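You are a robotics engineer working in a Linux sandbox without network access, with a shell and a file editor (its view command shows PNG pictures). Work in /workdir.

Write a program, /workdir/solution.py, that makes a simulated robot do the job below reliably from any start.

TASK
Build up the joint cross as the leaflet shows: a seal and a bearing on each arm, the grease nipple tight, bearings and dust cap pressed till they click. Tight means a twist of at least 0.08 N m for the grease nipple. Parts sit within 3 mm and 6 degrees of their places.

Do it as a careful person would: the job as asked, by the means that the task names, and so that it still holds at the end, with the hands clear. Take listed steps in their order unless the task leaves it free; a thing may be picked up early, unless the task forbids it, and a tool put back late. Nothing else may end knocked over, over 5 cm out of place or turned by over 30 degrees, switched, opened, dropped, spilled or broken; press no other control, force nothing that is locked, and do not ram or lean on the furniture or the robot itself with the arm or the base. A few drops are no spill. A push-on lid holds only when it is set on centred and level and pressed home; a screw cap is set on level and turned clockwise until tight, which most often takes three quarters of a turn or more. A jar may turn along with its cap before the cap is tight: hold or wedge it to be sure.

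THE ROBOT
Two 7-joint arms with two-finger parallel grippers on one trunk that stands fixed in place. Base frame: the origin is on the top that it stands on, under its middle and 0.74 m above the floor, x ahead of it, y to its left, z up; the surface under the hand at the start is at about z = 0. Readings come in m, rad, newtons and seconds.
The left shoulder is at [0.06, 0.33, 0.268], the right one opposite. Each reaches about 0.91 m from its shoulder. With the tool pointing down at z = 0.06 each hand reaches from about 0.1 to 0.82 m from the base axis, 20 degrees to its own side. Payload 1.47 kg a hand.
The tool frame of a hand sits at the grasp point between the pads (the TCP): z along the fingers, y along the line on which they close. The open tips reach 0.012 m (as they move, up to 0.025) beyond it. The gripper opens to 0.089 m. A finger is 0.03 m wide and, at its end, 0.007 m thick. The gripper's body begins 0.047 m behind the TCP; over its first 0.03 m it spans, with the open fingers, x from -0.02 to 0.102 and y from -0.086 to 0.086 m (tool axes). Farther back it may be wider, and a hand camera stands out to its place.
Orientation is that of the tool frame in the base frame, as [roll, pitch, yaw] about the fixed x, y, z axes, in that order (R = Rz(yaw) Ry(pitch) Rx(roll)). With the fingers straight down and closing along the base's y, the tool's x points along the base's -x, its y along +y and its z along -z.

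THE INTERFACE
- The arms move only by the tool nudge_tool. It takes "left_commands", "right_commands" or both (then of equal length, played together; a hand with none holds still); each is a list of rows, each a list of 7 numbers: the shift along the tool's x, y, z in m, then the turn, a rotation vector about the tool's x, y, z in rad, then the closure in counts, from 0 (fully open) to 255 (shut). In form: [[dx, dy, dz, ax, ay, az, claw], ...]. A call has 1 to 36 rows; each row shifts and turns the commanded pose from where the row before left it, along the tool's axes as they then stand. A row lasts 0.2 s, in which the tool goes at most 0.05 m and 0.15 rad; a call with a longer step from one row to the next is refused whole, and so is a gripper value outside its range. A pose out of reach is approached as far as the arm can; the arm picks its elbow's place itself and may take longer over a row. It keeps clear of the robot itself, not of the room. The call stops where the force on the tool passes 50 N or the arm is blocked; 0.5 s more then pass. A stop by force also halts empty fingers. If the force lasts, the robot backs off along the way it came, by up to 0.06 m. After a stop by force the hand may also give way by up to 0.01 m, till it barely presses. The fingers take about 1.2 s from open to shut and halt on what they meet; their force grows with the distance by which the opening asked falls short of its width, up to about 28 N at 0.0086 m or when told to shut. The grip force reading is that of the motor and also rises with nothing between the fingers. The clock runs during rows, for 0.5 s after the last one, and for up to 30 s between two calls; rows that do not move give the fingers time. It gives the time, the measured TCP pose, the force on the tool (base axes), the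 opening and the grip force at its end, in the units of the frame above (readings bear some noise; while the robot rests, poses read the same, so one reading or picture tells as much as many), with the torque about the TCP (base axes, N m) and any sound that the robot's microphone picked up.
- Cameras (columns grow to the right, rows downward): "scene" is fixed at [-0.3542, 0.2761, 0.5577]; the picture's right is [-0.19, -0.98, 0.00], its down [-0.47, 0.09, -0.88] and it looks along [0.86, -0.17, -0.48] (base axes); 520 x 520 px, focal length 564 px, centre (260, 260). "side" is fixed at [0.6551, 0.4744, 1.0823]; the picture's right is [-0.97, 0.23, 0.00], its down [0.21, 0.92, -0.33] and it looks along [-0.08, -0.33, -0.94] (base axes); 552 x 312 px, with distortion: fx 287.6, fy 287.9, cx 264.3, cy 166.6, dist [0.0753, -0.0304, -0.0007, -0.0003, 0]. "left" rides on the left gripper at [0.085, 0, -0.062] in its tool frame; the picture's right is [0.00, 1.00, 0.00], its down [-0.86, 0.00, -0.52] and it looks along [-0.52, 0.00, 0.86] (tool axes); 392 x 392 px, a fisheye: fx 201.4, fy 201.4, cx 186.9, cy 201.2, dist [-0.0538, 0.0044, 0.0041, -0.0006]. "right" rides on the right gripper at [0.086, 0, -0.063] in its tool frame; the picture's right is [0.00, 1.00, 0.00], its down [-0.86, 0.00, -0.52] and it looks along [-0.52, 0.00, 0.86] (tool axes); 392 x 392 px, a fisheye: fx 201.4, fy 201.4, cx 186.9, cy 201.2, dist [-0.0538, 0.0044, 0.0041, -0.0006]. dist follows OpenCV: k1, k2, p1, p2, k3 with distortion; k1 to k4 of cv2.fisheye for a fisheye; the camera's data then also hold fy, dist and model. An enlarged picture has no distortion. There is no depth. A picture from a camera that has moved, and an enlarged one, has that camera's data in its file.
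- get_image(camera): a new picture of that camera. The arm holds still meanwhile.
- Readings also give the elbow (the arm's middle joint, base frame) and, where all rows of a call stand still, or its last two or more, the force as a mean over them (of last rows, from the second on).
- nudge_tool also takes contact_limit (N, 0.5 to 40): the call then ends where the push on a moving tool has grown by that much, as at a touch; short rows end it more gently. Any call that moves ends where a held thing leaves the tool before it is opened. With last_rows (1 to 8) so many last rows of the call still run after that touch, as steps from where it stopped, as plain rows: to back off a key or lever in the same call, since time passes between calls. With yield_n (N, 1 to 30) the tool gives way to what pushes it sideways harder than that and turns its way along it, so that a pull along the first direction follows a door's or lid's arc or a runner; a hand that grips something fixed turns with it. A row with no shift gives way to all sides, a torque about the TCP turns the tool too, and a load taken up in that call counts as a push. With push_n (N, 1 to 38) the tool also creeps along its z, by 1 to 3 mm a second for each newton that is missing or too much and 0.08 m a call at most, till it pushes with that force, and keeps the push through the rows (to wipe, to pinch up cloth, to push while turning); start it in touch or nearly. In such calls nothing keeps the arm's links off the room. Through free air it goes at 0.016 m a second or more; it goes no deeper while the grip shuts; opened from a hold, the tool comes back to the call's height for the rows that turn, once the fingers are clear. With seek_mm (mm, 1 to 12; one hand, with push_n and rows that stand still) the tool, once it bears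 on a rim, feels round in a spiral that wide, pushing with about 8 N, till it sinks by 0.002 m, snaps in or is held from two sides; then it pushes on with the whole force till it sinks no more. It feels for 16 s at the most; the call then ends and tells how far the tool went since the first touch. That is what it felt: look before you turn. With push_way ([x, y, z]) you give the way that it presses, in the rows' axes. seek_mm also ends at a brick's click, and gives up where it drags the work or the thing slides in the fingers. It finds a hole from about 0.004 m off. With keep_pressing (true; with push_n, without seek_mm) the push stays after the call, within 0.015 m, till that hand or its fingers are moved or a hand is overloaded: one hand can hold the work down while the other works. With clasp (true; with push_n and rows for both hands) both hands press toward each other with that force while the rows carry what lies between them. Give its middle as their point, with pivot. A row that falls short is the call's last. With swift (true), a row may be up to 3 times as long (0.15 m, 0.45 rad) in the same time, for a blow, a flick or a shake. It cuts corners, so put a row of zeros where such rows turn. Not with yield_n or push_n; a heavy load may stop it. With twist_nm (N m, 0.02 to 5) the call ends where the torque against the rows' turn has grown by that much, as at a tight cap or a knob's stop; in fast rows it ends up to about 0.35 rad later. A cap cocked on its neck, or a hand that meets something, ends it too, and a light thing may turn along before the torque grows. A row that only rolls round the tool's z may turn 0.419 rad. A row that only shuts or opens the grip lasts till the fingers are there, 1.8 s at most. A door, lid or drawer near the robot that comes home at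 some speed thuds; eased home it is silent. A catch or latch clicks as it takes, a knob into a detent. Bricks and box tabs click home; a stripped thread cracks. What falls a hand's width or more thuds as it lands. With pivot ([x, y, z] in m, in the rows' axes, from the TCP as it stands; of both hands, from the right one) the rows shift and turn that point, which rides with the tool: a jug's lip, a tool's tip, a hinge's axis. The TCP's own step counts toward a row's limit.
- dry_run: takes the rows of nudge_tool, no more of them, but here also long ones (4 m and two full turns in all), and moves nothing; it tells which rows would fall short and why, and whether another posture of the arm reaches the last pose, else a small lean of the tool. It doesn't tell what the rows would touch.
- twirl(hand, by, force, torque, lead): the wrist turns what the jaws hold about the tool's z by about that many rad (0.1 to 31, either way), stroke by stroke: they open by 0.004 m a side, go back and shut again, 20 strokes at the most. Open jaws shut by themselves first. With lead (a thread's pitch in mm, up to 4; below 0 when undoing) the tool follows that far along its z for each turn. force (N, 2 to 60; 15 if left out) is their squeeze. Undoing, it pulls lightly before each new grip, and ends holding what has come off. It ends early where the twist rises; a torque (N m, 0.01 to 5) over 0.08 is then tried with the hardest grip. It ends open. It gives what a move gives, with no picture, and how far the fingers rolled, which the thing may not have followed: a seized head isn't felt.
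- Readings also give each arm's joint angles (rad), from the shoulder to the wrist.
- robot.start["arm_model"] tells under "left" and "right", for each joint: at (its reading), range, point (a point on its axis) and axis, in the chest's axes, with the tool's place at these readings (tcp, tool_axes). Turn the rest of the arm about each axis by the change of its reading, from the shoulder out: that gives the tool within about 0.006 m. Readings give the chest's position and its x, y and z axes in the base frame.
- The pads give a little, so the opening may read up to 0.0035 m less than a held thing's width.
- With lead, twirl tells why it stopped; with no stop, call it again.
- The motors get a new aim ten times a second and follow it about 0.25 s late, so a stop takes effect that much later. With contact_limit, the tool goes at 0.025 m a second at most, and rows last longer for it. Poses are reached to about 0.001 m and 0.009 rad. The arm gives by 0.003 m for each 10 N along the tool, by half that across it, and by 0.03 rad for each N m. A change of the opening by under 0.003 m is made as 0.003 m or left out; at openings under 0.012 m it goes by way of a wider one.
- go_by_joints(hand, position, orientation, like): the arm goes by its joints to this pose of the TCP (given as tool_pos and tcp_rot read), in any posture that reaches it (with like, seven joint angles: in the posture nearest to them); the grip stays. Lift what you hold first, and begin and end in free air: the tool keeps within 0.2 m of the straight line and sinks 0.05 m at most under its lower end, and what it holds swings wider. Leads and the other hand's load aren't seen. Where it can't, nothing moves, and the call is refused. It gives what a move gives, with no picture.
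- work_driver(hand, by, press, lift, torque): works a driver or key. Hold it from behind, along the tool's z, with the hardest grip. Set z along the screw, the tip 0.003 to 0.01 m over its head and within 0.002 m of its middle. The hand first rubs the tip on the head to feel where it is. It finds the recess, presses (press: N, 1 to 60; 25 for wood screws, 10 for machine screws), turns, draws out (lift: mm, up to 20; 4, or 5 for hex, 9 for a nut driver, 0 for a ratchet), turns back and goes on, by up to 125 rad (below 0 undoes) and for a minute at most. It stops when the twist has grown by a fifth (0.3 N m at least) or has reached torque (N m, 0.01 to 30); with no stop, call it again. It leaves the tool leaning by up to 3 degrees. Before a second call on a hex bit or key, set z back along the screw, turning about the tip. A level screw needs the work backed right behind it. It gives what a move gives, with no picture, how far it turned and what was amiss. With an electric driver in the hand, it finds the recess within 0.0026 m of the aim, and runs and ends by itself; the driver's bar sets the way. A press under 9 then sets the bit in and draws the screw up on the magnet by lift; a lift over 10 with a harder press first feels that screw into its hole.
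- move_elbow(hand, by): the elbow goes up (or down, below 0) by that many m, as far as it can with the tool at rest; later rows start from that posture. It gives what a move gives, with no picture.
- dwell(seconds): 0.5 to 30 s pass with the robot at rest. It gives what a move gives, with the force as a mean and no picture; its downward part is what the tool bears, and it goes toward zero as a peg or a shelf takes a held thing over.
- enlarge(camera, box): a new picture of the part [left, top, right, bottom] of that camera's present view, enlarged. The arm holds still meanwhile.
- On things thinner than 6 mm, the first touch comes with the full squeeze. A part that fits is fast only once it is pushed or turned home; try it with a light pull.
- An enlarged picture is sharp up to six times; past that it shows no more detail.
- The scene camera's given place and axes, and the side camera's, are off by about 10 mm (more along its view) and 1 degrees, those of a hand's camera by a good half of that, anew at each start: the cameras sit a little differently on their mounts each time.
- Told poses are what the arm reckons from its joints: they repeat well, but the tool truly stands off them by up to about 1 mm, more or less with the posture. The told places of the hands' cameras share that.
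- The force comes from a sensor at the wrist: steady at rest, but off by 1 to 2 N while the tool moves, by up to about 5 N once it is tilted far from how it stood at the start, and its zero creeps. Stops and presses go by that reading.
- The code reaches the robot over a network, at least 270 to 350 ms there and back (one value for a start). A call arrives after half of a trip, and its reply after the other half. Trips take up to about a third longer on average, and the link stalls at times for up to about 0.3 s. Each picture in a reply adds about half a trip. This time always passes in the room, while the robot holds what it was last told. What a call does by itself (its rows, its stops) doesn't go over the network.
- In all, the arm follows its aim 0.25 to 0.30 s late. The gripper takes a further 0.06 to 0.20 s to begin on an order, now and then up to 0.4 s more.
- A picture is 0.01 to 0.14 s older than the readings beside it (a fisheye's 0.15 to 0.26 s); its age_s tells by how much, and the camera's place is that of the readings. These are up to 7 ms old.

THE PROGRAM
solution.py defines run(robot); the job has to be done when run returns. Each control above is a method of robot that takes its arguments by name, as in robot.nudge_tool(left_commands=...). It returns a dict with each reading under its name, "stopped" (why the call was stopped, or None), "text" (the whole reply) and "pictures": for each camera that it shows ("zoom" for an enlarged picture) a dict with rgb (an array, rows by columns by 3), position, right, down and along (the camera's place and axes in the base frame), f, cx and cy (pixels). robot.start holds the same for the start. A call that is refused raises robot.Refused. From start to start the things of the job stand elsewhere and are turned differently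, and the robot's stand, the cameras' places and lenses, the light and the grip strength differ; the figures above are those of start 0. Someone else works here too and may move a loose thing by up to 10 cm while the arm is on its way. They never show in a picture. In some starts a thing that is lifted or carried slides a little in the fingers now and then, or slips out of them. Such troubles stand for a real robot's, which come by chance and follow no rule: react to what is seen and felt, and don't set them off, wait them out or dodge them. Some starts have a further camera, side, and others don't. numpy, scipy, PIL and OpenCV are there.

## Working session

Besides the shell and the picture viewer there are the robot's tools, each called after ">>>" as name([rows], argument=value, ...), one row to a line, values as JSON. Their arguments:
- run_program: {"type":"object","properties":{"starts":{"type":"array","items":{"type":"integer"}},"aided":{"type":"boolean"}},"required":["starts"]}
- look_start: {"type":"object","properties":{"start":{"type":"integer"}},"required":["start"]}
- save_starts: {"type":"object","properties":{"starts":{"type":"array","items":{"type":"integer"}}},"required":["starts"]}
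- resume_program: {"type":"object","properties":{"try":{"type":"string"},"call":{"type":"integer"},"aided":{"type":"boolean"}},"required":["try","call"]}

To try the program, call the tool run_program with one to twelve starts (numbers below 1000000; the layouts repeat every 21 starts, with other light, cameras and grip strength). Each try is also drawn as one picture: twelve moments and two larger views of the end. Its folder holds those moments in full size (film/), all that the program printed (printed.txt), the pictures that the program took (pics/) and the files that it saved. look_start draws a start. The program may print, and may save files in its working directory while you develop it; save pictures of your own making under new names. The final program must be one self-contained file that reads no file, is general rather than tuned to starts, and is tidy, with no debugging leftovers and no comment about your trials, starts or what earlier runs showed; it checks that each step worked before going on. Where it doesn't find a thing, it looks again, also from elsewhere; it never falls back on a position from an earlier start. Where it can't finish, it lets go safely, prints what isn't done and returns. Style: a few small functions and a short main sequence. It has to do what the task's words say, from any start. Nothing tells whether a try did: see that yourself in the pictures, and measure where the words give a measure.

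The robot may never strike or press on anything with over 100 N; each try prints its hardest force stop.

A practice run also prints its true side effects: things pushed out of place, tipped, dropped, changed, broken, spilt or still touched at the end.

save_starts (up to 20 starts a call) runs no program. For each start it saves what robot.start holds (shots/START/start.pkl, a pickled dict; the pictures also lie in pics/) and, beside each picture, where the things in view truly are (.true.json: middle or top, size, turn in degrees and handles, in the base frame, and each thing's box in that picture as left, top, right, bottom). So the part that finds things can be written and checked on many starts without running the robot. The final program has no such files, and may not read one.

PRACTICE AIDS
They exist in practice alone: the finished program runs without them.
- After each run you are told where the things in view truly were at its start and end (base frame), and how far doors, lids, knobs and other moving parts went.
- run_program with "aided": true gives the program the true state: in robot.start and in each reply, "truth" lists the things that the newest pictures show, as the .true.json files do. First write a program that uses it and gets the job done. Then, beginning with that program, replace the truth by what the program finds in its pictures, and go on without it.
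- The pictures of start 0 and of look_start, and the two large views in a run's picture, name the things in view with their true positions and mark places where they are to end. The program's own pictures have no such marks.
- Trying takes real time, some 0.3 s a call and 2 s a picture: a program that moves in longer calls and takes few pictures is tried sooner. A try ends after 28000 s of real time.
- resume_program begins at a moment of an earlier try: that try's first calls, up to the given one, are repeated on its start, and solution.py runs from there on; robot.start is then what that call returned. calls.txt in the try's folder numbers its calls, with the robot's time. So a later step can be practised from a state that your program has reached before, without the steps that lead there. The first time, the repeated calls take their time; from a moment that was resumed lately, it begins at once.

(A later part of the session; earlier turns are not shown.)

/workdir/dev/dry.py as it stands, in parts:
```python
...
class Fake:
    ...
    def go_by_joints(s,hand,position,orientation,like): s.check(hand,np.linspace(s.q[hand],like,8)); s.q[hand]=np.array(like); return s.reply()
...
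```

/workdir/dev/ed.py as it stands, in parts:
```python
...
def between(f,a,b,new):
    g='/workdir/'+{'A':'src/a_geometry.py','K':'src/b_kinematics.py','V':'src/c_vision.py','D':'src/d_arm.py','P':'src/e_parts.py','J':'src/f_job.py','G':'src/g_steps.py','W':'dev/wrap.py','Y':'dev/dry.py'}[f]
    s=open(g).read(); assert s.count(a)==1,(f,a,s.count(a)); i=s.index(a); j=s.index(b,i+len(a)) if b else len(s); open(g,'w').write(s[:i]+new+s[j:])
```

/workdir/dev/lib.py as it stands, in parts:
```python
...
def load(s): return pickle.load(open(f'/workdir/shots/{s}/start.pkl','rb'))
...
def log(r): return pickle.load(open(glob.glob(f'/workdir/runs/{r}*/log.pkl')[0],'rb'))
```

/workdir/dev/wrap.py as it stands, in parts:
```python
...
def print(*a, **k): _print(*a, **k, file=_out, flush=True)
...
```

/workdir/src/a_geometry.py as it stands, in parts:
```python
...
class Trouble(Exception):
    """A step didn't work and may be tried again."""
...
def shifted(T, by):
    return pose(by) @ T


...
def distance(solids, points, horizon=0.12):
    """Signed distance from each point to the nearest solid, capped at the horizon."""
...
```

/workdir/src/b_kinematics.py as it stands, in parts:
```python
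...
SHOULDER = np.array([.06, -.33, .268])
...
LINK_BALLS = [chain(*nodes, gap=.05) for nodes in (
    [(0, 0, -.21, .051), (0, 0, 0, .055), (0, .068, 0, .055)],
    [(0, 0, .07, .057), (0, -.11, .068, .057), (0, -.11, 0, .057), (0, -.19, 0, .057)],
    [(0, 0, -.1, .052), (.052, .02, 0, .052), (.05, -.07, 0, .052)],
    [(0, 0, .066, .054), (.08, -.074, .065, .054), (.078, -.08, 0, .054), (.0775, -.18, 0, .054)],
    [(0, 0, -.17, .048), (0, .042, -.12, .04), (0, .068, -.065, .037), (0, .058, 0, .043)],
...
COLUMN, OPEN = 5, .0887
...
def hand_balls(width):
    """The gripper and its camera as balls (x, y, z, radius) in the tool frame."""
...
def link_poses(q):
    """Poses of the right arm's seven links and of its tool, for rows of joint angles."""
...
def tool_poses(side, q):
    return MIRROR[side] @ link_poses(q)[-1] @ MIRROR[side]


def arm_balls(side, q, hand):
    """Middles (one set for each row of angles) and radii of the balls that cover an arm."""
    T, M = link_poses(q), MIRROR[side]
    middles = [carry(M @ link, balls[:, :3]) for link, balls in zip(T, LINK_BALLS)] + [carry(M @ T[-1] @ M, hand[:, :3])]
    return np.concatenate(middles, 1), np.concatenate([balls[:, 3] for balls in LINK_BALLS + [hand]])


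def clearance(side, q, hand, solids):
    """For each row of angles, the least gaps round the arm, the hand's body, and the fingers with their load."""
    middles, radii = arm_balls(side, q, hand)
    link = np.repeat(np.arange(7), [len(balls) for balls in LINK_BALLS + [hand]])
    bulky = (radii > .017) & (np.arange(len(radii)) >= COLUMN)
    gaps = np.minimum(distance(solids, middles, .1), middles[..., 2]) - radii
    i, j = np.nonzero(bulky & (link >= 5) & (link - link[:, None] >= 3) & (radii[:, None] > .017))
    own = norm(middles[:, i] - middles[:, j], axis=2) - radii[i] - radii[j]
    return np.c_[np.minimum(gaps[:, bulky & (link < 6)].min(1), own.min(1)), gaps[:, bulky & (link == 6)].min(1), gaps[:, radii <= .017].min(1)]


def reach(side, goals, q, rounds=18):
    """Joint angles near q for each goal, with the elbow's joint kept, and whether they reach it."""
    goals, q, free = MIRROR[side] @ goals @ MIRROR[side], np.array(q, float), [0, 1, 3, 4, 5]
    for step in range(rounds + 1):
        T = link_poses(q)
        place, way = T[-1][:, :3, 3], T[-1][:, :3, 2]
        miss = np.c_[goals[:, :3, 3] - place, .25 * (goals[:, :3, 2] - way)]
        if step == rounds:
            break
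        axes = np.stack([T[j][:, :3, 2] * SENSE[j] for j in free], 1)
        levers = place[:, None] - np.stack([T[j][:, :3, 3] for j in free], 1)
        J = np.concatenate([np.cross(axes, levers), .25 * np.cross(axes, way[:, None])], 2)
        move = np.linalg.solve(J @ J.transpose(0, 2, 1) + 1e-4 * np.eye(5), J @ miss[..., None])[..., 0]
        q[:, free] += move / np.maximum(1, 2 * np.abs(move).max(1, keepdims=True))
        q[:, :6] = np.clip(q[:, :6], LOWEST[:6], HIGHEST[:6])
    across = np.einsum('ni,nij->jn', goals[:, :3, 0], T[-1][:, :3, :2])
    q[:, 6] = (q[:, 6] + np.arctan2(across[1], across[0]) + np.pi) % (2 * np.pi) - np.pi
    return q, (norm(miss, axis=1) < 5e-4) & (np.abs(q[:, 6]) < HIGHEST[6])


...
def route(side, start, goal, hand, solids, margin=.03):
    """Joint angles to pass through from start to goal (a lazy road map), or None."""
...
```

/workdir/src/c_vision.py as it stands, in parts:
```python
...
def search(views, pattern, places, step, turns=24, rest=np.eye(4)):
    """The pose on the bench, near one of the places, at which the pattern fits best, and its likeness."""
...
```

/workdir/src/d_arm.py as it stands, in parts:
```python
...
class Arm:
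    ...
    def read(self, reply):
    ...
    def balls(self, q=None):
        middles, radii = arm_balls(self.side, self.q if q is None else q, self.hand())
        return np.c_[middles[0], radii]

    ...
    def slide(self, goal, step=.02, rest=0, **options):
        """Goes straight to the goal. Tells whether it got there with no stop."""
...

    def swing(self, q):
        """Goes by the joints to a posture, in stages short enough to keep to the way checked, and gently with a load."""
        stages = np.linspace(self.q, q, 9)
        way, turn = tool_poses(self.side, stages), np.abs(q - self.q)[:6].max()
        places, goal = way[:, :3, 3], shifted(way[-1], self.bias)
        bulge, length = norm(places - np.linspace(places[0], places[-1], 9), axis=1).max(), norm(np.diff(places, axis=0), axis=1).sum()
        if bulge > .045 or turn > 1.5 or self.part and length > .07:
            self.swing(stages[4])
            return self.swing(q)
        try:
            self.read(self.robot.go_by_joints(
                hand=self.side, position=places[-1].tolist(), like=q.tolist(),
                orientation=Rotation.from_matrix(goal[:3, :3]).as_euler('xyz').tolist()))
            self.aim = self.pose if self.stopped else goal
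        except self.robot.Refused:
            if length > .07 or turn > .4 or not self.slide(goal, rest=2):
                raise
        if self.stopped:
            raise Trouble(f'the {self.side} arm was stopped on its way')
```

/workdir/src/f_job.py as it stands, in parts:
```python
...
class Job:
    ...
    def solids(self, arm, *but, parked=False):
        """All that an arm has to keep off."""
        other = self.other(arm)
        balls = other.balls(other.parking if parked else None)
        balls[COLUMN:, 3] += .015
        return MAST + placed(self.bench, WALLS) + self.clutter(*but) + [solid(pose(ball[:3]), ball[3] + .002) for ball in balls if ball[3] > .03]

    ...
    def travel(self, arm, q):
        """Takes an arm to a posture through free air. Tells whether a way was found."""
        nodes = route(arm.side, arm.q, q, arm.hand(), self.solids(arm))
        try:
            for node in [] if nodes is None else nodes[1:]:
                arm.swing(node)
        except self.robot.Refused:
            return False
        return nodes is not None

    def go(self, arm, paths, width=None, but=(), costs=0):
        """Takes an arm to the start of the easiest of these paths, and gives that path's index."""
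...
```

```bash
cd /workdir && cat dev/wrap.py; cat dev/mk.sh; cat dev/ed.py; cat dev/drops.py | head -60
```

```text
# ---- development logging
import pickle, time, sys
np.set_printoptions(precision=4, suppress=True, linewidth=200)
_out = open('log.txt', 'w')
_print = print
def print(*a, **k): _print(*a, **k, file=_out, flush=True)
_LOG, _T, _TRUTH = [], [0], [[]]
def _pack(v): return dict(data=v.data, tool=v.tool if v.arm else None, mount=v.arm.mount if v.arm else None, fingers=v.fingers, depth=v.depth.astype('f2') if v.depth.min() < 9 else None)
def _name(model): return next((k.name for k in (SEAL, BEARING, NIPPLE, CAP, CRADLE, HOLDER) if k.model is model), 'cross')
def _err(name, T):
    c = [t for t in _TRUTH[0] if name in t['name'] and 'cradle' not in t['name'] and 'holder' not in t['name']]
    if not c: return ''
    t = min(c, key=lambda t: norm(t['centre'] - T[:3, 3])); return 'truth-fit %s' % (1000 * (t['centre'] - T[:3, 3])).round(1)
_fit, _best, _depth = fit, best_fit, [0]
def _note(model, T, views, slack, blockers, axes, R, found, k):
    print('   #%d %s %s found %.2f at %s moved %s turn %s %s' % (len(_LOG), sys._getframe(2).f_code.co_name.replace('<genexpr>', 'track'), _name(model), found, R[:3, 3], (1000 * (R - T)[:3, 3] @ axes[:3, :3]).round(1), (turn_of(R @ inv(T)) @ axes[:3, :3]).round(3), _err(_name(model), R)))
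    if _name(model) == 'cross' and views[0].light.min() >= 100: return
    _LOG.append(dict(name=_name(model), T=T, views=[_pack(v) for v in views], slack=slack, blockers=blockers, axes=axes, R=R, found=found, k=k))
def fit(model, T, views, slack, blockers=(), axes=np.eye(4), **k):
    r = _fit(model, T, views, slack, blockers, axes, **k)
    if not _depth[0]:
        _note(model, T, views, slack, blockers, axes, r[0], r[2], k)
        if 'mount_slack' in k: print('   mount', (views[0].arm.mount @ r[1])[:3, 3], turn_of(views[0].arm.mount @ r[1]))
    return r
def best_fit(model, guesses, views, slack, blockers, axes=np.eye(4), *a):
    _depth[0] = 1; r = _best(model, guesses, views, slack, blockers, axes, *a); _depth[0] = 0
    _note(model, guesses[0], views, slack, blockers, axes, r[0], r[1], {}); return r
_spot = Job.spot
def _sp(job, kind, views, places, *a, **k):
    r = _spot(job, kind, views, places, *a, **k); print('   spot', kind.kind.name, '%.2f' % r[1], r[0][:3, 3].round(3), 'x', r[0][:3, 0].round(2), 'z', r[0][:3, 2].round(2)); return r
Job.spot = _sp
class _Spy:
    def __init__(s, r): s.r, s.start, s.Refused, s.n = r, r.start, r.Refused, 0
    def __getattr__(s, name):
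        def call(**k):
            s.n += 1
            try: r = getattr(s.r, name)(**k)
            except s.r.Refused as e: print('   REFUSED', s.n, name, str(e)[:150], np.round(k.get('like', 0), 2)); raise
            _T[0] = r.get('t', _T[0]); _TRUTH[0] = r.get('truth', _TRUTH[0])
            extra = {a: b for a, b in r.items() if a not in ('stopped', 'text', 't', 'truth', 'pictures') and not a.startswith(('left_', 'right_', 'chest', 'stopped in', 'stops so', 'left joints', 'right joints', 'head'))}
            side = k.get('hand') or ('left' if 'left_commands' in k else 'right')
            if 'camera' not in k and (r.get('stopped') or extra or 'contact_limit' in k and k['contact_limit'] != 12 and 'V' in _OPT):
                print('   call', s.n, name, (r.get('stopped') or '').replace('stopped in ','').replace('the force on the tool ','')[:45], str(extra or '')[:150], 'p', np.array(r[side + '_tool_pos']), 'F', r[side + '_wrist_force'], 'w', r[side + '_grip_width'])
            if name == 'go_by_joints':
                d = np.abs(np.array(r[side + '_joint angles']) - k['like']).max()
                if d > .25: print('   posture off', s.n, np.round(k['like'], 2), r[side + '_joint angles'])
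            _N[0] = s.n
            return r
        return call
_N, _OPT = [0], 'V'
def _trace(name, fmt):
    f = globals()[name]
    def g(*a):
        print('[%d t%.0f] %s %s' % (_N[0], _T[0], name, fmt(*a))); return f(*a)
    globals()[name] = g
_feel = Arm.feel
def feel(s, goal, way, force):
    r = _feel(s, goal, way, force)
    if r > .0008 and s.part and s.part.kind is not BEARING and goal[2, 3] > .06: print('   feel short %.1f felt' % (1000 * r), (s.force - s.idle).round(1), 'torque', s.torque)
    return r
Arm.feel = feel
_trace('take', lambda arm, part, hold, path: '%s %s hold %d tilt %d aside %.2f' % (arm.side, part.kind.name, [h is hold for h in part.kind.holds].index(True), np.degrees(tilt(path[2])), norm((path[3] - path[2])[:2, 3])) + ' x %.3f' % (inv(path[2]) @ part.pose)[0, 3])
_trace('put_on', lambda job, arm: 'w %.4f' % arm.width); _trace('set_down', lambda job, arm, *a: 'w %.4f' % arm.width)
_trace('drag', lambda job, thing, shifts: '%s at %s by %s' % (thing.kind.name, thing.pose[:3, 3], shifts[0])); _trace('push_home', lambda job, part: ''); _trace('screw_tight', lambda job, part: ''); _trace('mount', lambda job, part: '==== ' + part.kind.name); _trace('clear_away', lambda job, part: '===='); _trace('recover', lambda job: '!!!!')
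_run = run
def run(robot):
    t = time.process_time()
    try: _run(_Spy(robot))
    except Exception:
        import traceback; print(traceback.format_exc())
    finally:
        pickle.dump(_LOG, open('log.pkl', 'wb')); print('END calls', _N[0], 't', _T[0], 'cpu', round(time.process_time() - t))
# mk.sh [dev]: builds solution.py, with logging if 'dev'
cat /workdir/src/[a-x]_*.py > /workdir/solution.py
[ -n "$1" ] && cat /workdir/dev/wrap.py >> /workdir/solution.py
true
A,K,V,D,P,J,G,W,Y="AKVDPJGWY"
def sub(f,a,b):
    f='/workdir/'+{'A':'src/a_geometry.py','K':'src/b_kinematics.py','V':'src/c_vision.py','D':'src/d_arm.py','P':'src/e_parts.py','J':'src/f_job.py','G':'src/g_steps.py','W':'dev/wrap.py','Y':'dev/dry.py'}[f]
    s=open(f).read(); assert s.count(a)==1,(f,a,s.count(a)); open(f,'w').write(s.replace(a,b))
def between(f,a,b,new):
    g='/workdir/'+{'A':'src/a_geometry.py','K':'src/b_kinematics.py','V':'src/c_vision.py','D':'src/d_arm.py','P':'src/e_parts.py','J':'src/f_job.py','G':'src/g_steps.py','W':'dev/wrap.py','Y':'dev/dry.py'}[f]
    s=open(g).read(); assert s.count(a)==1,(f,a,s.count(a)); i=s.index(a); j=s.index(b,i+len(a)) if b else len(s); open(g,'w').write(s[:i]+new+s[j:])
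import re,glob,sys,numpy as np
for f in sorted(glob.glob('runs/0*/log.txt')):
    L=open(f).read().split('\n')
    for i,l in enumerate(L):
        if 'held thing left' in l:
            p=re.search(r' p \[([^\]]*)\]',l); p=np.array(p.group(1).split(),float)
            kind=next((re.search(r'take \w+ (.*) hold',m).group(1) for m in L[i::-1] if ' take ' in m),'?')
            land=None
            for m in L[i+1:]:
                g=re.search(r'(inspect|sight) '+kind+r' found (\S+) at \[([^\]]*)\]',m)
                if g and float(g.group(2))>.5: land=np.array(g.group(3).split(),float); break
            print(f[5:-8], kind[:6], 'swing' if 'go_by' in l else 'nudge', p.round(2), None if land is None else land.round(3), '' if land is None else 'd=%.2f'%np.linalg.norm((land-p)[:2]))
```

```bash
cd /workdir && export OMP_NUM_THREADS=1 && cat dev/lib.py | head -20; python3 - <<'E'
import glob,re,numpy as np
n=0
for f in sorted(glob.glob('runs/0[23]*/log.txt')):
    for l in open(f):
        if 'posture off' in l:
            a,b=re.findall(r'\[([^\]]*)\]',l)
            a=np.array(a.split(),float); b=np.array(b.split(','),float); n+=1
            if abs(a-b).max()>.4: print(f[5:-8], l.split()[2], a, b.round(2))
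print(n)
E
grep -h "passed its limit" runs/0[23]*/log.txt | wc -l; grep -l "passed its limit" runs/0[23]*/log.txt; grep -c REFUSED runs/03[3-7]*/log.txt | grep -v ':0'
```

```text
import glob,pickle,json,sys,time

for _f in sorted(glob.glob('/workdir/src/[a-x]_*.py')): exec(compile(open(_f).read(),_f,'exec'))
np.set_printoptions(precision=4,suppress=True,linewidth=170)
def load(s): return pickle.load(open(f'/workdir/shots/{s}/start.pkl','rb'))
def things(s):
    d={}
    for f in sorted(glob.glob(f'/workdir/shots/{s}/pics/*.true.json')):
        for t in json.load(open(f))['things']: d[(t['name'],tuple(t['centre']))]=t
    return list(d.values())
def sheet(ims,n,size=None,out='/workdir/dev/t.png'):
    if size: ims=[cv2.resize(i,None,fx=size/max(i.shape[:2]),fy=size/max(i.shape[:2]),interpolation=cv2.INTER_AREA) for i in ims]
    h=max(i.shape[0] for i in ims); w=max(i.shape[1] for i in ims)
    ims=[np.pad(i,((0,h-i.shape[0]),(0,w-i.shape[1]),(0,0))) for i in ims]
    while len(ims)%n: ims.append(ims[0]*0)
    cv2.imwrite(out,np.vstack([np.hstack(ims[i:i+n]) for i in range(0,len(ims),n)]))
class Dummy:
    def __init__(s,T,w,mount): s.pose,s.width,s.mount=T,w,mount
def overlay(view,items,scale=1.,blockers=()):
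    im=cv2.resize(view.data['rgb'][:,:,::-1],None,fx=scale,fy=scale,interpolation=cv2.INTER_CUBIC)
020_start46 213 [ 0.95 -1.13 -0.04  1.22 -0.26  0.78 -2.43] [ 0.22 -0.95 -0.52  1.17  1.04  1.03 -3.  ]
020_start46 523 [ 0.22 -0.95 -0.52  1.17  1.04  1.03 -3.  ] [-0.49 -0.49 -0.98  1.16  2.07  1.65 -3.  ]
022_start46 163 [ 1.77 -0.94  0.15  2.06 -0.98  1.29 -1.35] [ 1.7  -0.42  0.33  1.52  2.1  -1.43  1.84]
022_start48 258 [ 0.95 -1.13 -0.04  1.22 -0.26  0.78 -2.43] [ 0.23 -0.94 -0.52  1.16  1.04  1.03 -3.  ]
022_start48 464 [ 1.49 -1.07 -0.17  1.52 -0.06  0.68 -2.42] [ 0.6  -0.86 -0.37  1.44  1.19  1.08 -3.02]
022_start48 947 [-0.7   0.12  0.    2.26  0.1   0.69  2.37] [-0.14  0.27 -0.04  2.11  0.12  0.68  2.34]
023_start38 1240 [-0.97  0.    0.02  2.21 -0.07  1.38  0.11] [-0.51  0.01 -0.44  2.2  -0.07  1.38  0.11]
023_start40 4 [ 0.48 -1.05  0.26  0.96 -0.13  0.69 -2.17] [ 1.08 -0.67  1.08  0.88 -1.6   1.14 -1.8 ]
023_start49 3 [-0.29 -1.14  0.04  1.72  0.25  0.61 -2.5 ] [ 0.96 -0.98  0.25  1.62 -1.42  1.21 -1.65]
023_start50 319 [ 1.51 -1.04  0.07  1.53  0.07  1.47 -2.44] [ 2.4  -0.91  0.24  1.48 -0.74  1.71 -1.9 ]
023_start50 496 [-0.17 -0.97 -0.    1.53 -0.09  0.51 -2.52] [ 0.6  -0.93  0.11  1.45 -1.21  0.87 -1.97]
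023_start52 908 [ 1.06 -0.97 -0.17  1.4   0.02  0.59  0.95] [ 0.4  -0.83 -0.32  1.33  1.05  0.87  0.44]
023_start53 481 [ 0.95 -1.13 -0.04  1.22 -0.26  0.78 -2.54] [-0.72 -0.34 -1.    1.18  2.35  1.78 -3.03]
024_start44 657 [ 1.25 -0.99  0.28  1.4   0.02  1.48 -2.4 ] [ 2.04 -0.74  0.45  1.35 -0.77  1.71 -1.93]
024_start48 738 [ 1.49 -1.07 -0.17  1.52 -0.06  0.67 -2.41] [ 1.15 -1.   -0.24  1.49  0.5   0.74 -2.74]
024_start48 993 [ 1.15 -1.   -0.24  1.49  0.5   0.74 -2.74] [ 0.59 -0.85 -0.37  1.43  1.22  1.09 -3.02]
024_start48 1457 [ 0.75 -1.14  0.26  1.18  0.25  0.7   1.24] [ 1.14 -0.99  0.54  1.16 -0.58  0.76  1.64]
025_start54 391 [-0.59 -0.    0.    2.33  0.    0.81 -1.31] [-0.01 -0.   -0.57  2.33  0.    0.81 -1.32]
026_start55 432 [ 0.51  0.33  0.    2.15 -2.48  0.91  2.75] [ 0.34  0.27 -0.02  2.16 -1.47  0.79  2.48]
026_start56 110 [-0.25 -0.68  0.    2.75  0.    1.07 -1.04] [-0.23 -0.32 -0.01  2.5  -0.    0.96  1.1 ]
026_start56 240 [ 0.73 -0.45  0.08  2.58  0.02  1.   -0.81] [ 0.84 -0.37  0.14  2.52  0.04  0.98 -1.42]
026_start59 206 [ 0.96 -0.09  0.    2.27  0.    0.96  0.18] [ 0.68  0.22  0.03  1.8  -0.04  0.91  0.18]
029_start62 482 [-1.87  0.02  0.2   1.59 -0.16  1.88  1.13] [-1.47  0.02 -0.2   1.6  -0.15  1.88  1.13]
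030_start22 323 [ 1.17  0.05  0.01  2.03 -0.08  0.9  -1.31] [ 1.13  0.2   0.09  1.92 -0.1   0.95 -0.82]
031_start43 50 [1.25 0.28 0.11 2.06 0.32 0.8  0.99] [ 1.2  -0.03  0.26  2.5  -0.59  0.86 -0.96]
031_start64 224 [ 1.18 -0.25  0.    2.43  0.    0.96 -2.74] [ 1.2   0.13  0.08  2.09 -0.02  0.92  2.  ]
033_start83 204 [ 0.2  -0.65 -0.    2.72  0.03  1.03 -0.51] [-0.1  -0.72  0.    2.79  0.02  1.04 -1.11]
036_start83 562 [-1.99 -0.03  0.08  1.61 -0.17  1.51  1.71] [-1.48 -0.03 -0.42  1.62 -0.18  1.51  1.72]
037_start87 146 [-0.7  -1.29  0.09  2.26  0.29  1.91  1.19] [ 0.69 -0.79 -0.11  2.03  2.88 -1.64 -0.87]
037_start90 333 [ 1.04  0.01  0.01  2.28  0.01  0.98 -2.23] [ 0.65  0.    0.41  2.28  0.01  0.98 -2.22]
94
6
runs/023_start53/log.txt
runs/024_start48/log.txt
runs/036_start72/log.txt
runs/037_start87/log.txt
runs/033_start106/log.txt:1
runs/033_start72/log.txt:2
runs/033_start83/log.txt:1
runs/033_start85/log.txt:1
runs/037_start87/log.txt:1
```

```bash
cd /workdir && ls runs/037_start87 | head -20; grep -n -B6 -A6 "passed its limit" runs/036_start72/log.txt | cut -c1-260; grep -n "passed its limit" runs/037_start87/log.txt | cut -c1-600; cat runs/037_start87/printed.txt | head
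```

```text
calls.txt
film
film.png
log.pkl
log.txt
pics
printed.txt
solution.py
76-   #30 measure_held seal found 0.59 at [0.3003 0.1017 0.0717] moved [12.2  0.8  7.7] turn [-0.018  0.007 -0.04 ] 
77-   #31 put_on cross found 0.45 at [0.3705 0.0457 0.0001] moved [0.3 0.6 0.1] turn [0. 0. 0.] 
78-   call 276 nudge_tool row 2 (left hand): the arm was blocked (hand   p [0.3011 0.0993 0.1151] F [-2.0, 0.4, 1.1] w 0.0099
79-   feel short 18.0 felt [ 27.9 -10.9   5.4] torque [ 0.13 -0.02  0.02]
80-   #32 measure_held seal found 0.59 at [0.3028 0.1092 0.0869] moved [ 3.3 -0.1 -6.4] turn [-0.     0.018 -0.01 ] 
81-   #33 put_on cross found 0.63 at [0.3704 0.0453 0.    ] moved [0.2 0.3 0. ] turn [0. 0. 0.] 
82:   call 281 nudge_tool row 2 (left hand): passed its limit at 62 N (  p [0.3015 0.1001 0.1149] F [-2.5, 0.9, 2.8] w 0.0099
83-   feel short 18.3 felt [0. 0. 0.] torque [ 0.18 -0.02  0.01]
84-   #34 measure_held seal found 0.69 at [0.3033 0.1061 0.0822] moved [ 2.7 -0.2  0.5] turn [ 0.001 -0.007 -0.002] 
85-   #35 put_on cross found 0.62 at [0.3704 0.0456 0.    ] moved [0.3 0.5 0. ] turn [0. 0. 0.] 
86:   call 286 nudge_tool row 2 (left hand): passed its limit at 53 N (  p [0.3022 0.101  0.1151] F [-1.7, 0.9, 2.3] w 0.0099
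87-   feel short 18.3 felt [0. 0. 0.] torque [0.1  0.02 0.  ]
88-the seal does not go on
89-[287 t459] recover !!!!
90-   call 289 nudge_tool   p [0.3026 0.1059 0.165 ] F [0.0, -0.9, 0.0] w 0.0099
91-[289 t464] set_down w 0.0099
92-   #36 measure_held seal found 0.55 at [ 0.2316 -0.1472  0.0616] moved [-1.1  0.  -2.3] turn [ 0.001 -0.001 -0.   ] 
69:   call 148 go_by_joints stopped (right hand): passed its limit at 50  {'stopped (right hand)': 'the force on the tool passed its limit at 50 N (the readings are from after the stop); the commanded pose is now the measure p [ 0.3162 -0.4967  0.5001] F [-3.0, 1.5, 0.1] w 0.0
```

```bash
cd /workdir && export OMP_NUM_THREADS=1 && python3 - <<'E'
exec(open('dev/lib.py').read())
import re
for f in sorted(glob.glob('runs/0[23]*/log.txt')):
    for l in open(f):
        if 'posture off' in l:
            a,b=re.findall(r'\[([^\]]*)\]',l)
            a=np.array(a.split(),float); b=np.array(b.split(','),float)
            h=hand_balls(.03)
            d=norm(arm_balls('right',a,h)[0][0]-arm_balls('right',b,h)[0][0],axis=1)
            T=link_poses(a)
            if d.max()>.04: print(f[5:-8], l.split()[2], a, 'ball %.3f links %.3f'%(d.max(), d[:-len(h)].max()), 'wrist r %.3f'%norm((T[4][0,:3,3]-SHOULDER)[:2]), 'flange r %.3f'%norm((T[6][0,:3,3]-SHOULDER)[:2]))
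E
```

```text
020_start46 213 [ 0.95 -1.13 -0.04  1.22 -0.26  0.78 -2.43] ball 0.192 links 0.192 wrist r 0.289 flange r 0.266
020_start46 523 [ 0.22 -0.95 -0.52  1.17  1.04  1.03 -3.  ] ball 0.181 links 0.181 wrist r 0.288 flange r 0.267
022_start46 163 [ 1.77 -0.94  0.15  2.06 -0.98  1.29 -1.35] ball 0.203 links 0.203 wrist r 0.088 flange r 0.179
022_start48 258 [ 0.95 -1.13 -0.04  1.22 -0.26  0.78 -2.43] ball 0.190 links 0.190 wrist r 0.289 flange r 0.266
022_start48 464 [ 1.49 -1.07 -0.17  1.52 -0.06  0.68 -2.42] ball 0.212 links 0.212 wrist r 0.169 flange r 0.133
022_start48 923 [-0.67  0.17  0.    2.17  0.    0.8  -0.67] ball 0.182 links 0.163 wrist r 0.401 flange r 0.477
022_start48 947 [-0.7   0.12  0.    2.26  0.1   0.69  2.37] ball 0.279 links 0.253 wrist r 0.380 flange r 0.462
023_start40 4 [ 0.48 -1.05  0.26  0.96 -0.13  0.69 -2.17] ball 0.178 links 0.178 wrist r 0.349 flange r 0.365
023_start49 3 [-0.29 -1.14  0.04  1.72  0.25  0.61 -2.5 ] ball 0.286 links 0.286 wrist r 0.123 flange r 0.063
023_start50 319 [ 1.51 -1.04  0.07  1.53  0.07  1.47 -2.44] ball 0.206 links 0.206 wrist r 0.137 flange r 0.043
023_start50 496 [-0.17 -0.97 -0.    1.53 -0.09  0.51 -2.52] ball 0.173 links 0.173 wrist r 0.096 flange r 0.047
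023_start52 908 [ 1.06 -0.97 -0.17  1.4   0.02  0.59  0.95] ball 0.154 links 0.154 wrist r 0.156 flange r 0.131
023_start53 481 [ 0.95 -1.13 -0.04  1.22 -0.26  0.78 -2.54] ball 0.332 links 0.332 wrist r 0.289 flange r 0.266
024_start44 657 [ 1.25 -0.99  0.28  1.4   0.02  1.48 -2.4 ] ball 0.181 links 0.181 wrist r 0.190 flange r 0.141
024_start48 738 [ 1.49 -1.07 -0.17  1.52 -0.06  0.67 -2.41] ball 0.088 links 0.088 wrist r 0.169 flange r 0.134
024_start48 989 [ 0.47  0.57 -0.06  1.51 -0.36  1.1  -1.27] ball 0.113 links 0.100 wrist r 0.539 flange r 0.613
024_start48 993 [ 1.15 -1.   -0.24  1.49  0.5   0.74 -2.74] ball 0.133 links 0.133 wrist r 0.160 flange r 0.135
024_start48 1457 [ 0.75 -1.14  0.26  1.18  0.25  0.7   1.24] ball 0.112 links 0.112 wrist r 0.325 flange r 0.327
026_start55 432 [ 0.51  0.33  0.    2.15 -2.48  0.91  2.75] ball 0.217 links 0.142 wrist r 0.416 flange r 0.509
026_start56 110 [-0.25 -0.68  0.    2.75  0.    1.07 -1.04] ball 0.183 links 0.108 wrist r 0.194 flange r 0.271
026_start56 240 [ 0.73 -0.45  0.08  2.58  0.02  1.   -0.81] ball 0.102 links 0.061 wrist r 0.252 flange r 0.329
026_start59 206 [ 0.96 -0.09  0.    2.27  0.    0.96  0.18] ball 0.220 links 0.180 wrist r 0.351 flange r 0.427
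030_start22 323 [ 1.17  0.05  0.01  2.03 -0.08  0.9  -1.31] ball 0.064 links 0.052 wrist r 0.404 flange r 0.495
031_start43 50 [1.25 0.28 0.11 2.06 0.32 0.8  0.99] ball 0.248 links 0.157 wrist r 0.431 flange r 0.508
031_start64 224 [ 1.18 -0.25  0.    2.43  0.    0.96 -2.74] ball 0.197 links 0.122 wrist r 0.304 flange r 0.380
033_start72 251 [ 0.08  0.09  0.4   1.89 -0.42  0.52 -0.66] ball 0.042 links 0.031 wrist r 0.422 flange r 0.541
033_start83 204 [ 0.2  -0.65 -0.    2.72  0.03  1.03 -0.51] ball 0.100 links 0.083 wrist r 0.202 flange r 0.282
037_start77 202 [-0.29 -0.19 -0.11  2.44  0.33  0.92 -0.47] ball 0.043 links 0.024 wrist r 0.312 flange r 0.386
037_start87 146 [-0.7  -1.29  0.09  2.26  0.29  1.91  1.19] ball 0.347 links 0.347 wrist r 0.044 flange r 0.091
037_start87 148 [ 0.02 -0.84 -0.16  2.14  2.07 -0.77 -0.68] ball 0.127 links 0.064 wrist r 0.137 flange r 0.218
```

```bash
cd /workdir && export OMP_NUM_THREADS=1 && python3 - <<'E'
import re,glob,sys,numpy as np
for f in sorted(glob.glob('runs/0*/log.txt')):
    if f[5:8]<'023': continue
    L=open(f).read().split('\n')
    for i,l in enumerate(L):
        if 'held thing left' in l:
            p=re.search(r' p \[([^\]]*)\]',l); p=np.array(p.group(1).split(),float)
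            m=next((re.search(r'take \w+ (.*) hold (\d) tilt (\d+)',m) for m in L[i::-1] if ' take ' in m),None)
            kind=m.group(1)
            land=None
            for m2 in L[i+1:]:
                g=re.search(r'(inspect|sight) '+kind+r' found (\S+) at \[([^\]]*)\]',m2)
                if g and float(g.group(2))>.5: land=np.array(g.group(3).split(),float); break
            print(f[5:-8], kind[:6], m.group(2), m.group(3), 'swing' if 'go_by' in l else 'nudge', 'z %.2f'%p[2], 'lost' if land is None else 'd=%.2f'%np.linalg.norm((land-p)[:2]))
E
```

```text
023_start50 seal 0 0 nudge z 0.13 d=0.03
023_start51 grease 2 0 nudge z 0.10 d=0.08
024_start46 grease 0 5 nudge z 0.07 lost
024_start48 grease 2 0 nudge z 0.07 d=0.07
025_start48 seal 0 0 nudge z 0.09 lost
026_start55 grease 0 5 swing z 0.14 d=0.08
026_start56 seal 0 15 nudge z 0.14 d=0.03
026_start56 seal 0 0 swing z 0.18 d=0.04
026_start56 seal 1 22 nudge z 0.07 d=0.48
026_start56 seal 0 0 swing z 0.19 d=0.05
026_start56 seal 1 16 nudge z 0.04 d=0.05
026_start56 seal 0 0 nudge z 0.14 d=0.01
026_start59 seal 0 0 nudge z 0.16 d=0.03
026_start59 seal 0 14 swing z 0.23 d=0.17
026_start59 seal 1 11 nudge z 0.05 d=0.03
026_start61 seal 0 0 swing z 0.18 d=0.05
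029_start22 grease 3 25 nudge z 0.10 d=0.07
029_start22 seal 0 30 nudge z 0.11 d=0.05
029_start22 seal 1 11 nudge z 0.04 d=0.03
029_start22 seal 1 11 nudge z 0.08 d=0.01
030_start22 grease 3 25 nudge z 0.10 d=0.15
030_start22 seal 1 29 nudge z 0.06 d=0.05
030_start22 seal 0 0 swing z 0.19 d=0.01
031_start43 grease 3 25 swing z 0.10 d=0.12
031_start64 grease 3 25 nudge z 0.04 d=0.01
031_start64 seal 0 0 swing z 0.16 d=0.04
033_start72 seal 0 0 nudge z 0.09 d=0.00
033_start72 seal 0 30 swing z 0.35 lost
033_start74 grease 0 5 swing z 0.21 lost
033_start81 seal 0 0 nudge z 0.13 d=0.02
033_start81 seal 0 15 nudge z 0.12 d=0.03
033_start83 seal 0 0 swing z 0.18 d=0.08
033_start83 grease 3 25 nudge z 0.04 d=0.03
035_start11 grease 1 0 nudge z 0.03 d=0.02
036_start56 seal 0 0 nudge z 0.11 d=0.04
036_start56 seal 0 1 nudge z 0.10 d=0.04
036_start56 seal 0 0 swing z 0.17 d=0.00
036_start83 grease 3 22 swing z 0.24 d=0.25
037_start77 seal 0 15 swing z 0.16 d=0.05
037_start77 seal 0 29 swing z 0.16 d=0.62
037_start77 grease 0 5 nudge z 0.06 d=0.01
037_start82 seal 0 15 nudge z 0.11 d=0.03
037_start87 grease 2 0 swing z 0.15 lost
```

```bash
cd /workdir && export OMP_NUM_THREADS=1 && python3 - <<'E'
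exec(open('dev/ed.py').read())
between(K,'def clearance(','def reach(','''def clearance(side, q, hand, solids):
    """For each row of angles, the least gaps round the arm, the hand's body, and the fingers with their load.

    The arm's gap also counts how far the wrist keeps ahead of the first joint's axis, where postures flip.
    """
    middles, radii = arm_balls(side, q, hand)
    link = np.repeat(np.arange(7), [len(balls) for balls in LINK_BALLS + [hand]])
    bulky = (radii > .017) & (np.arange(len(radii)) >= COLUMN)
    gaps = np.minimum(distance(solids, middles, .1), middles[..., 2]) - radii
    i, j = np.nonzero(bulky & (link >= 5) & (link - link[:, None] >= 3) & (radii[:, None] > .017))
    own = norm(middles[:, i] - middles[:, j], axis=2) - radii[i] - radii[j]
    facing, wrist = np.atleast_2d(q)[:, [0, 2]].sum(1), link_poses(q)[4][:, :3, 3] - SHOULDER
    ahead = wrist[:, 0] * np.cos(facing) + wrist[:, 1] * np.sin(facing) - .1
    arm = np.c_[gaps[:, bulky & (link < 6)], own, ahead].min(1)
    return np.c_[arm, gaps[:, bulky & (link == 6)].min(1), gaps[:, radii <= .017].min(1)]


''')
between(D,'    def swing(self, q):',None,'''    def swing(self, q):
        """Goes by the joints to a posture, and tells whether the arm took that one.

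        The stages are short enough to keep to the way that was checked, and gentle with a load.
        """
        stages = np.linspace(self.q, q, 9)
        way, turn = tool_poses(self.side, stages), np.abs(q - self.q)[:6].max()
        places, goal = way[:, :3, 3], shifted(way[-1], self.bias)
        bulge = norm(places - np.linspace(places[0], places[-1], 9), axis=1).max()
        length = norm(np.diff(places, axis=0), axis=1).sum()
        if bulge > .045 or turn > 1.5 or self.part and length > .07:
            return self.swing(stages[4]) and self.swing(q)
        try:
            self.read(self.robot.go_by_joints(
                hand=self.side, position=places[-1].tolist(), like=q.tolist(),
                orientation=Rotation.from_matrix(goal[:3, :3]).as_euler('xyz').tolist()))
            self.aim = self.pose if self.stopped else goal
        except self.robot.Refused:
            if length > .07 or turn > .4 or not self.slide(goal, rest=2):
                raise
        if self.stopped:
            raise Trouble(f'the {self.side} arm was stopped on its way')
        return norm(self.balls() - self.balls(q), axis=1).max() < .08
''')
between(J,'''        nodes = route(arm.side, arm.q, q, arm.hand(), self.solids(arm))''','    def go(','''        nodes = route(arm.side, arm.q, q, arm.hand(), self.solids(arm))
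        try:
            return nodes is not None and all(map(arm.swing, nodes[1:]))
        except self.robot.Refused:
            return False

''')
E
cat dev/dry.py | head -80
```

```text
exec(open('/workdir/dev/lib.py').read())
import traceback
class Fake:
    class Refused(Exception): pass
    def __init__(s,n):
        s.start=load(n); s.q={h:np.array(s.start[h+'_joint angles']) for h in MIRROR}; s.w={h:OPEN for h in MIRROR}; s.calls=0; s.low=9; s.job=None; s.notes=[]
    def reply(s,**k):
        r={'stopped':None,'text':'','heard':'',**k}; s.calls+=1
        for h,q in s.q.items():
            T=tool_poses(h,q)[0]; r.update({h+'_tool_pos':T[:3,3],h+'_tcp_rot':Rotation.from_matrix(T[:3,:3]).as_euler('xyz'),h+'_joint angles':q,h+'_grip_width':s.w[h],h+'_wrist_force':[0,0,0],h+'_wrist_torque':[0,0,0],h+'_grip_force':0})
        return r
    def check(s,h,qs):
        arm=[a for a in s.job.arms if a.side==h][0]; g=clearance(h,np.array(qs),arm.hand(),s.job.solids(arm))[:,0].min(); s.low=min(s.low,g) if s.calls>3 else 9
    def nudge_tool(s,**k):
        for h in MIRROR:
            rows=k.get(h+'_commands',[])
            if not rows: continue
            assert len(rows)<=36
            T=tool_poses(h,s.q[h])[0]
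            for row in rows:
                assert norm(row[:3])<=.05 and norm(row[3:6])<=.15, row
                T=T@pose(row[:3],row[3:6])
            q,ok=reach(h,T[None],[s.q[h]]); s.q[h]=q[0]; s.w[h]=max(OPEN*(1-row[6]/255),s.hw); s.check(h,q)
            if not ok[0]: s.notes.append('OUT%s'%q[0].round(2))
        return s.reply()
    hw=0
    def go_by_joints(s,hand,position,orientation,like): s.check(hand,np.linspace(s.q[hand],like,8)); s.q[hand]=np.array(like); return s.reply()
    def dwell(s,**k): return s.reply()
    def twirl(s,hand,**k):
        q=np.tile(s.q[hand],(24,1)); q[:,6]=np.linspace(-3,3,24); arm=s.job.arm
        s.notes.append('twirl%d'%(1000*clearance(hand,q,hand_balls(.03),s.job.solids(arm,*s.job.of_kind(NIPPLE)))[:,1].min())); return s.reply(stopped='twist')
    def enlarge(s,camera,**k): return {'pictures':{'zoom':s.start['pictures'][camera]}}
    def get_image(s,camera): return {'pictures':{camera:s.start['pictures'][camera]}}
def true_pose(s,kind,near=None):
    th=things(s); nm={'seal':'red seal','bearing':'needle bearing','grease nipple':'grease nipple','dust cap':'yellow dust cap','holder':'yellow dust cap','cradle':'bearing cradle'}[kind.name]
    c=[t for t in th if t['name']==nm]
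    t=c[0] if near is None else min(c,key=lambda t:norm(t['centre']-near)); a=np.radians(t['yaw'])
    if kind is HOLDER: return pose(np.multiply(t['centre'],[1,1,0]),(a-np.pi/2)*Z)@pose(-.024*X)
    if kind is CRADLE:
        t=max(c,key=lambda t:min([norm(np.array(t['centre'])[:2]-k.pose[:2,3]) for k in F.job.of_kind(CRADLE) if k.pose is not None]+[9])); T=pose(np.multiply(t['centre'],[1,1,0]),np.radians(t['yaw'])*Z)
        se=[np.array(u['centre']) for u in th if u['name']=='red seal']
        return min(spins(T,180),key=lambda T:min(norm(carry(T,SLOTS['seal'][0][None,:3,3])[0]-u) for u in se))
    if kind is CAP: return frame([*t['centre'][:2],.0335],-Z,X)
    return frame([*t['centre'][:2],{'seal':.037,'bearing':.0378,'grease nipple':.0085}[kind.name]],heading(a-np.pi/2),Z)
fit=lambda model,T,*a,**k:(T,np.eye(4),1)
best_fit=lambda model,g,*a,**k:(g[0],1)
Job.track=lambda *a:True
def _seek(job,thing): job.watch(job.arm,job.cross.pose[:3,3],.42,shun=[job.arm.pose]); thing.pose=true_pose(S,thing.kind)
Job.seek=_seek
View.tinted=lambda s,c:s
Job.inspect=lambda job,part,*a:True
turned_over=lambda *a:False
def _sight(job,arm,part):
    arm.close_up(part.pose[:3,3],.04)
    if not getattr(part,'taken',0) and not (part.stand and part.stand.home is not None): part.pose=true_pose(S,part.kind,part.pose[:3,3])
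Job.sight=_sight
_take,_let=take,let_go
def take(arm,part,hold,tool):
    F.notes.append('%s%s%d/%d'%(arm.side[0].upper(),part.kind.name[0],[h is hold for h in part.kind.holds].index(True),np.degrees(tilt(tool[2])))); part.taken=1
    g=arm.grip
    def gg(w): F.hw=hold.width*(w==0); g(w)
    arm.grip=gg
    try: _take(arm,part,hold,tool)
    finally: del arm.grip
def let_go(arm): F.hw=0; F.notes[-1]+='>%d'%np.degrees(tilt(arm.pose)); _let(arm)
def short_of_seat(job,part): part.fast=True; part.pose=job.cross.pose@part.kind.joint.seats[part.seat]; job.arm.close_up(part.pose[:3,3],.04); return 0
_init=Job.__init__
def _i(s,r): _init(s,r); r.job=s
Job.__init__=_i
if __name__=='__main__':
  for S in map(int,sys.argv[1:]):
    F=Fake(S); t=time.time()
    try: run(F)
    except Exception: traceback.print_exc()
    print(S,'t%d calls %d low %.3f'%(time.time()-t,F.calls,F.low),' '.join(F.notes),flush=True)
```

```bash
cd /workdir && export OMP_NUM_THREADS=1 && (python3 dev/dry.py 0 1 2 3 4 5 6 7 8 9 10 > /tmp/dry_a.txt 2>&1 &) ; (python3 dev/dry.py 11 12 13 14 15 16 17 18 19 20 > /tmp/dry_b.txt 2>&1 &) ; sh dev/mk.sh; python3 -m pyflakes solution.py 2>&1 | head; awk 'length>120' solution.py | wc -l; awk 'length>130' solution.py | wc -l;  awk 'length>140' solution.py | wc -l; python3 - <<'E'
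import ast,re,collections
s=open('/workdir/solution.py').read(); t=ast.parse(s)
names=collections.Counter(re.findall(r'[A-Za-z_]\w*',s))
for n in ast.walk(t):
    if isinstance(n,(ast.FunctionDef,ast.ClassDef)) and names[n.name]<2: print('unused def',n.name)
    if isinstance(n,ast.Name) and isinstance(n.ctx,ast.Store) and names[n.id]<2: print('unused name',n.id)
loads={n.attr for n in ast.walk(t) if isinstance(n,ast.Attribute) and isinstance(n.ctx,ast.Load)}
print({n.attr for n in ast.walk(t) if isinstance(n,ast.Attribute) and isinstance(n.ctx,ast.Store)}-loads)
for f in ast.walk(t):
    if isinstance(f,ast.FunctionDef):
        st={n.id for n in ast.walk(f) if isinstance(n,ast.Name) and isinstance(n.ctx,ast.Store)}|{a.arg for a in f.args.args}
        ld={n.id for n in ast.walk(f) if isinstance(n,ast.Name) and isinstance(n.ctx,ast.Load)}
        if st-ld-{'_','self'}: print(f.name, st-ld-{'_','self'})
        if f.end_lineno-f.lineno>28: print('long',f.name,f.end_lineno-f.lineno)
E
```

```text
python3.13: No module named pyflakes
92
34
13
{'torque'}
long route 37
long fit 38
scan {'score'}
```

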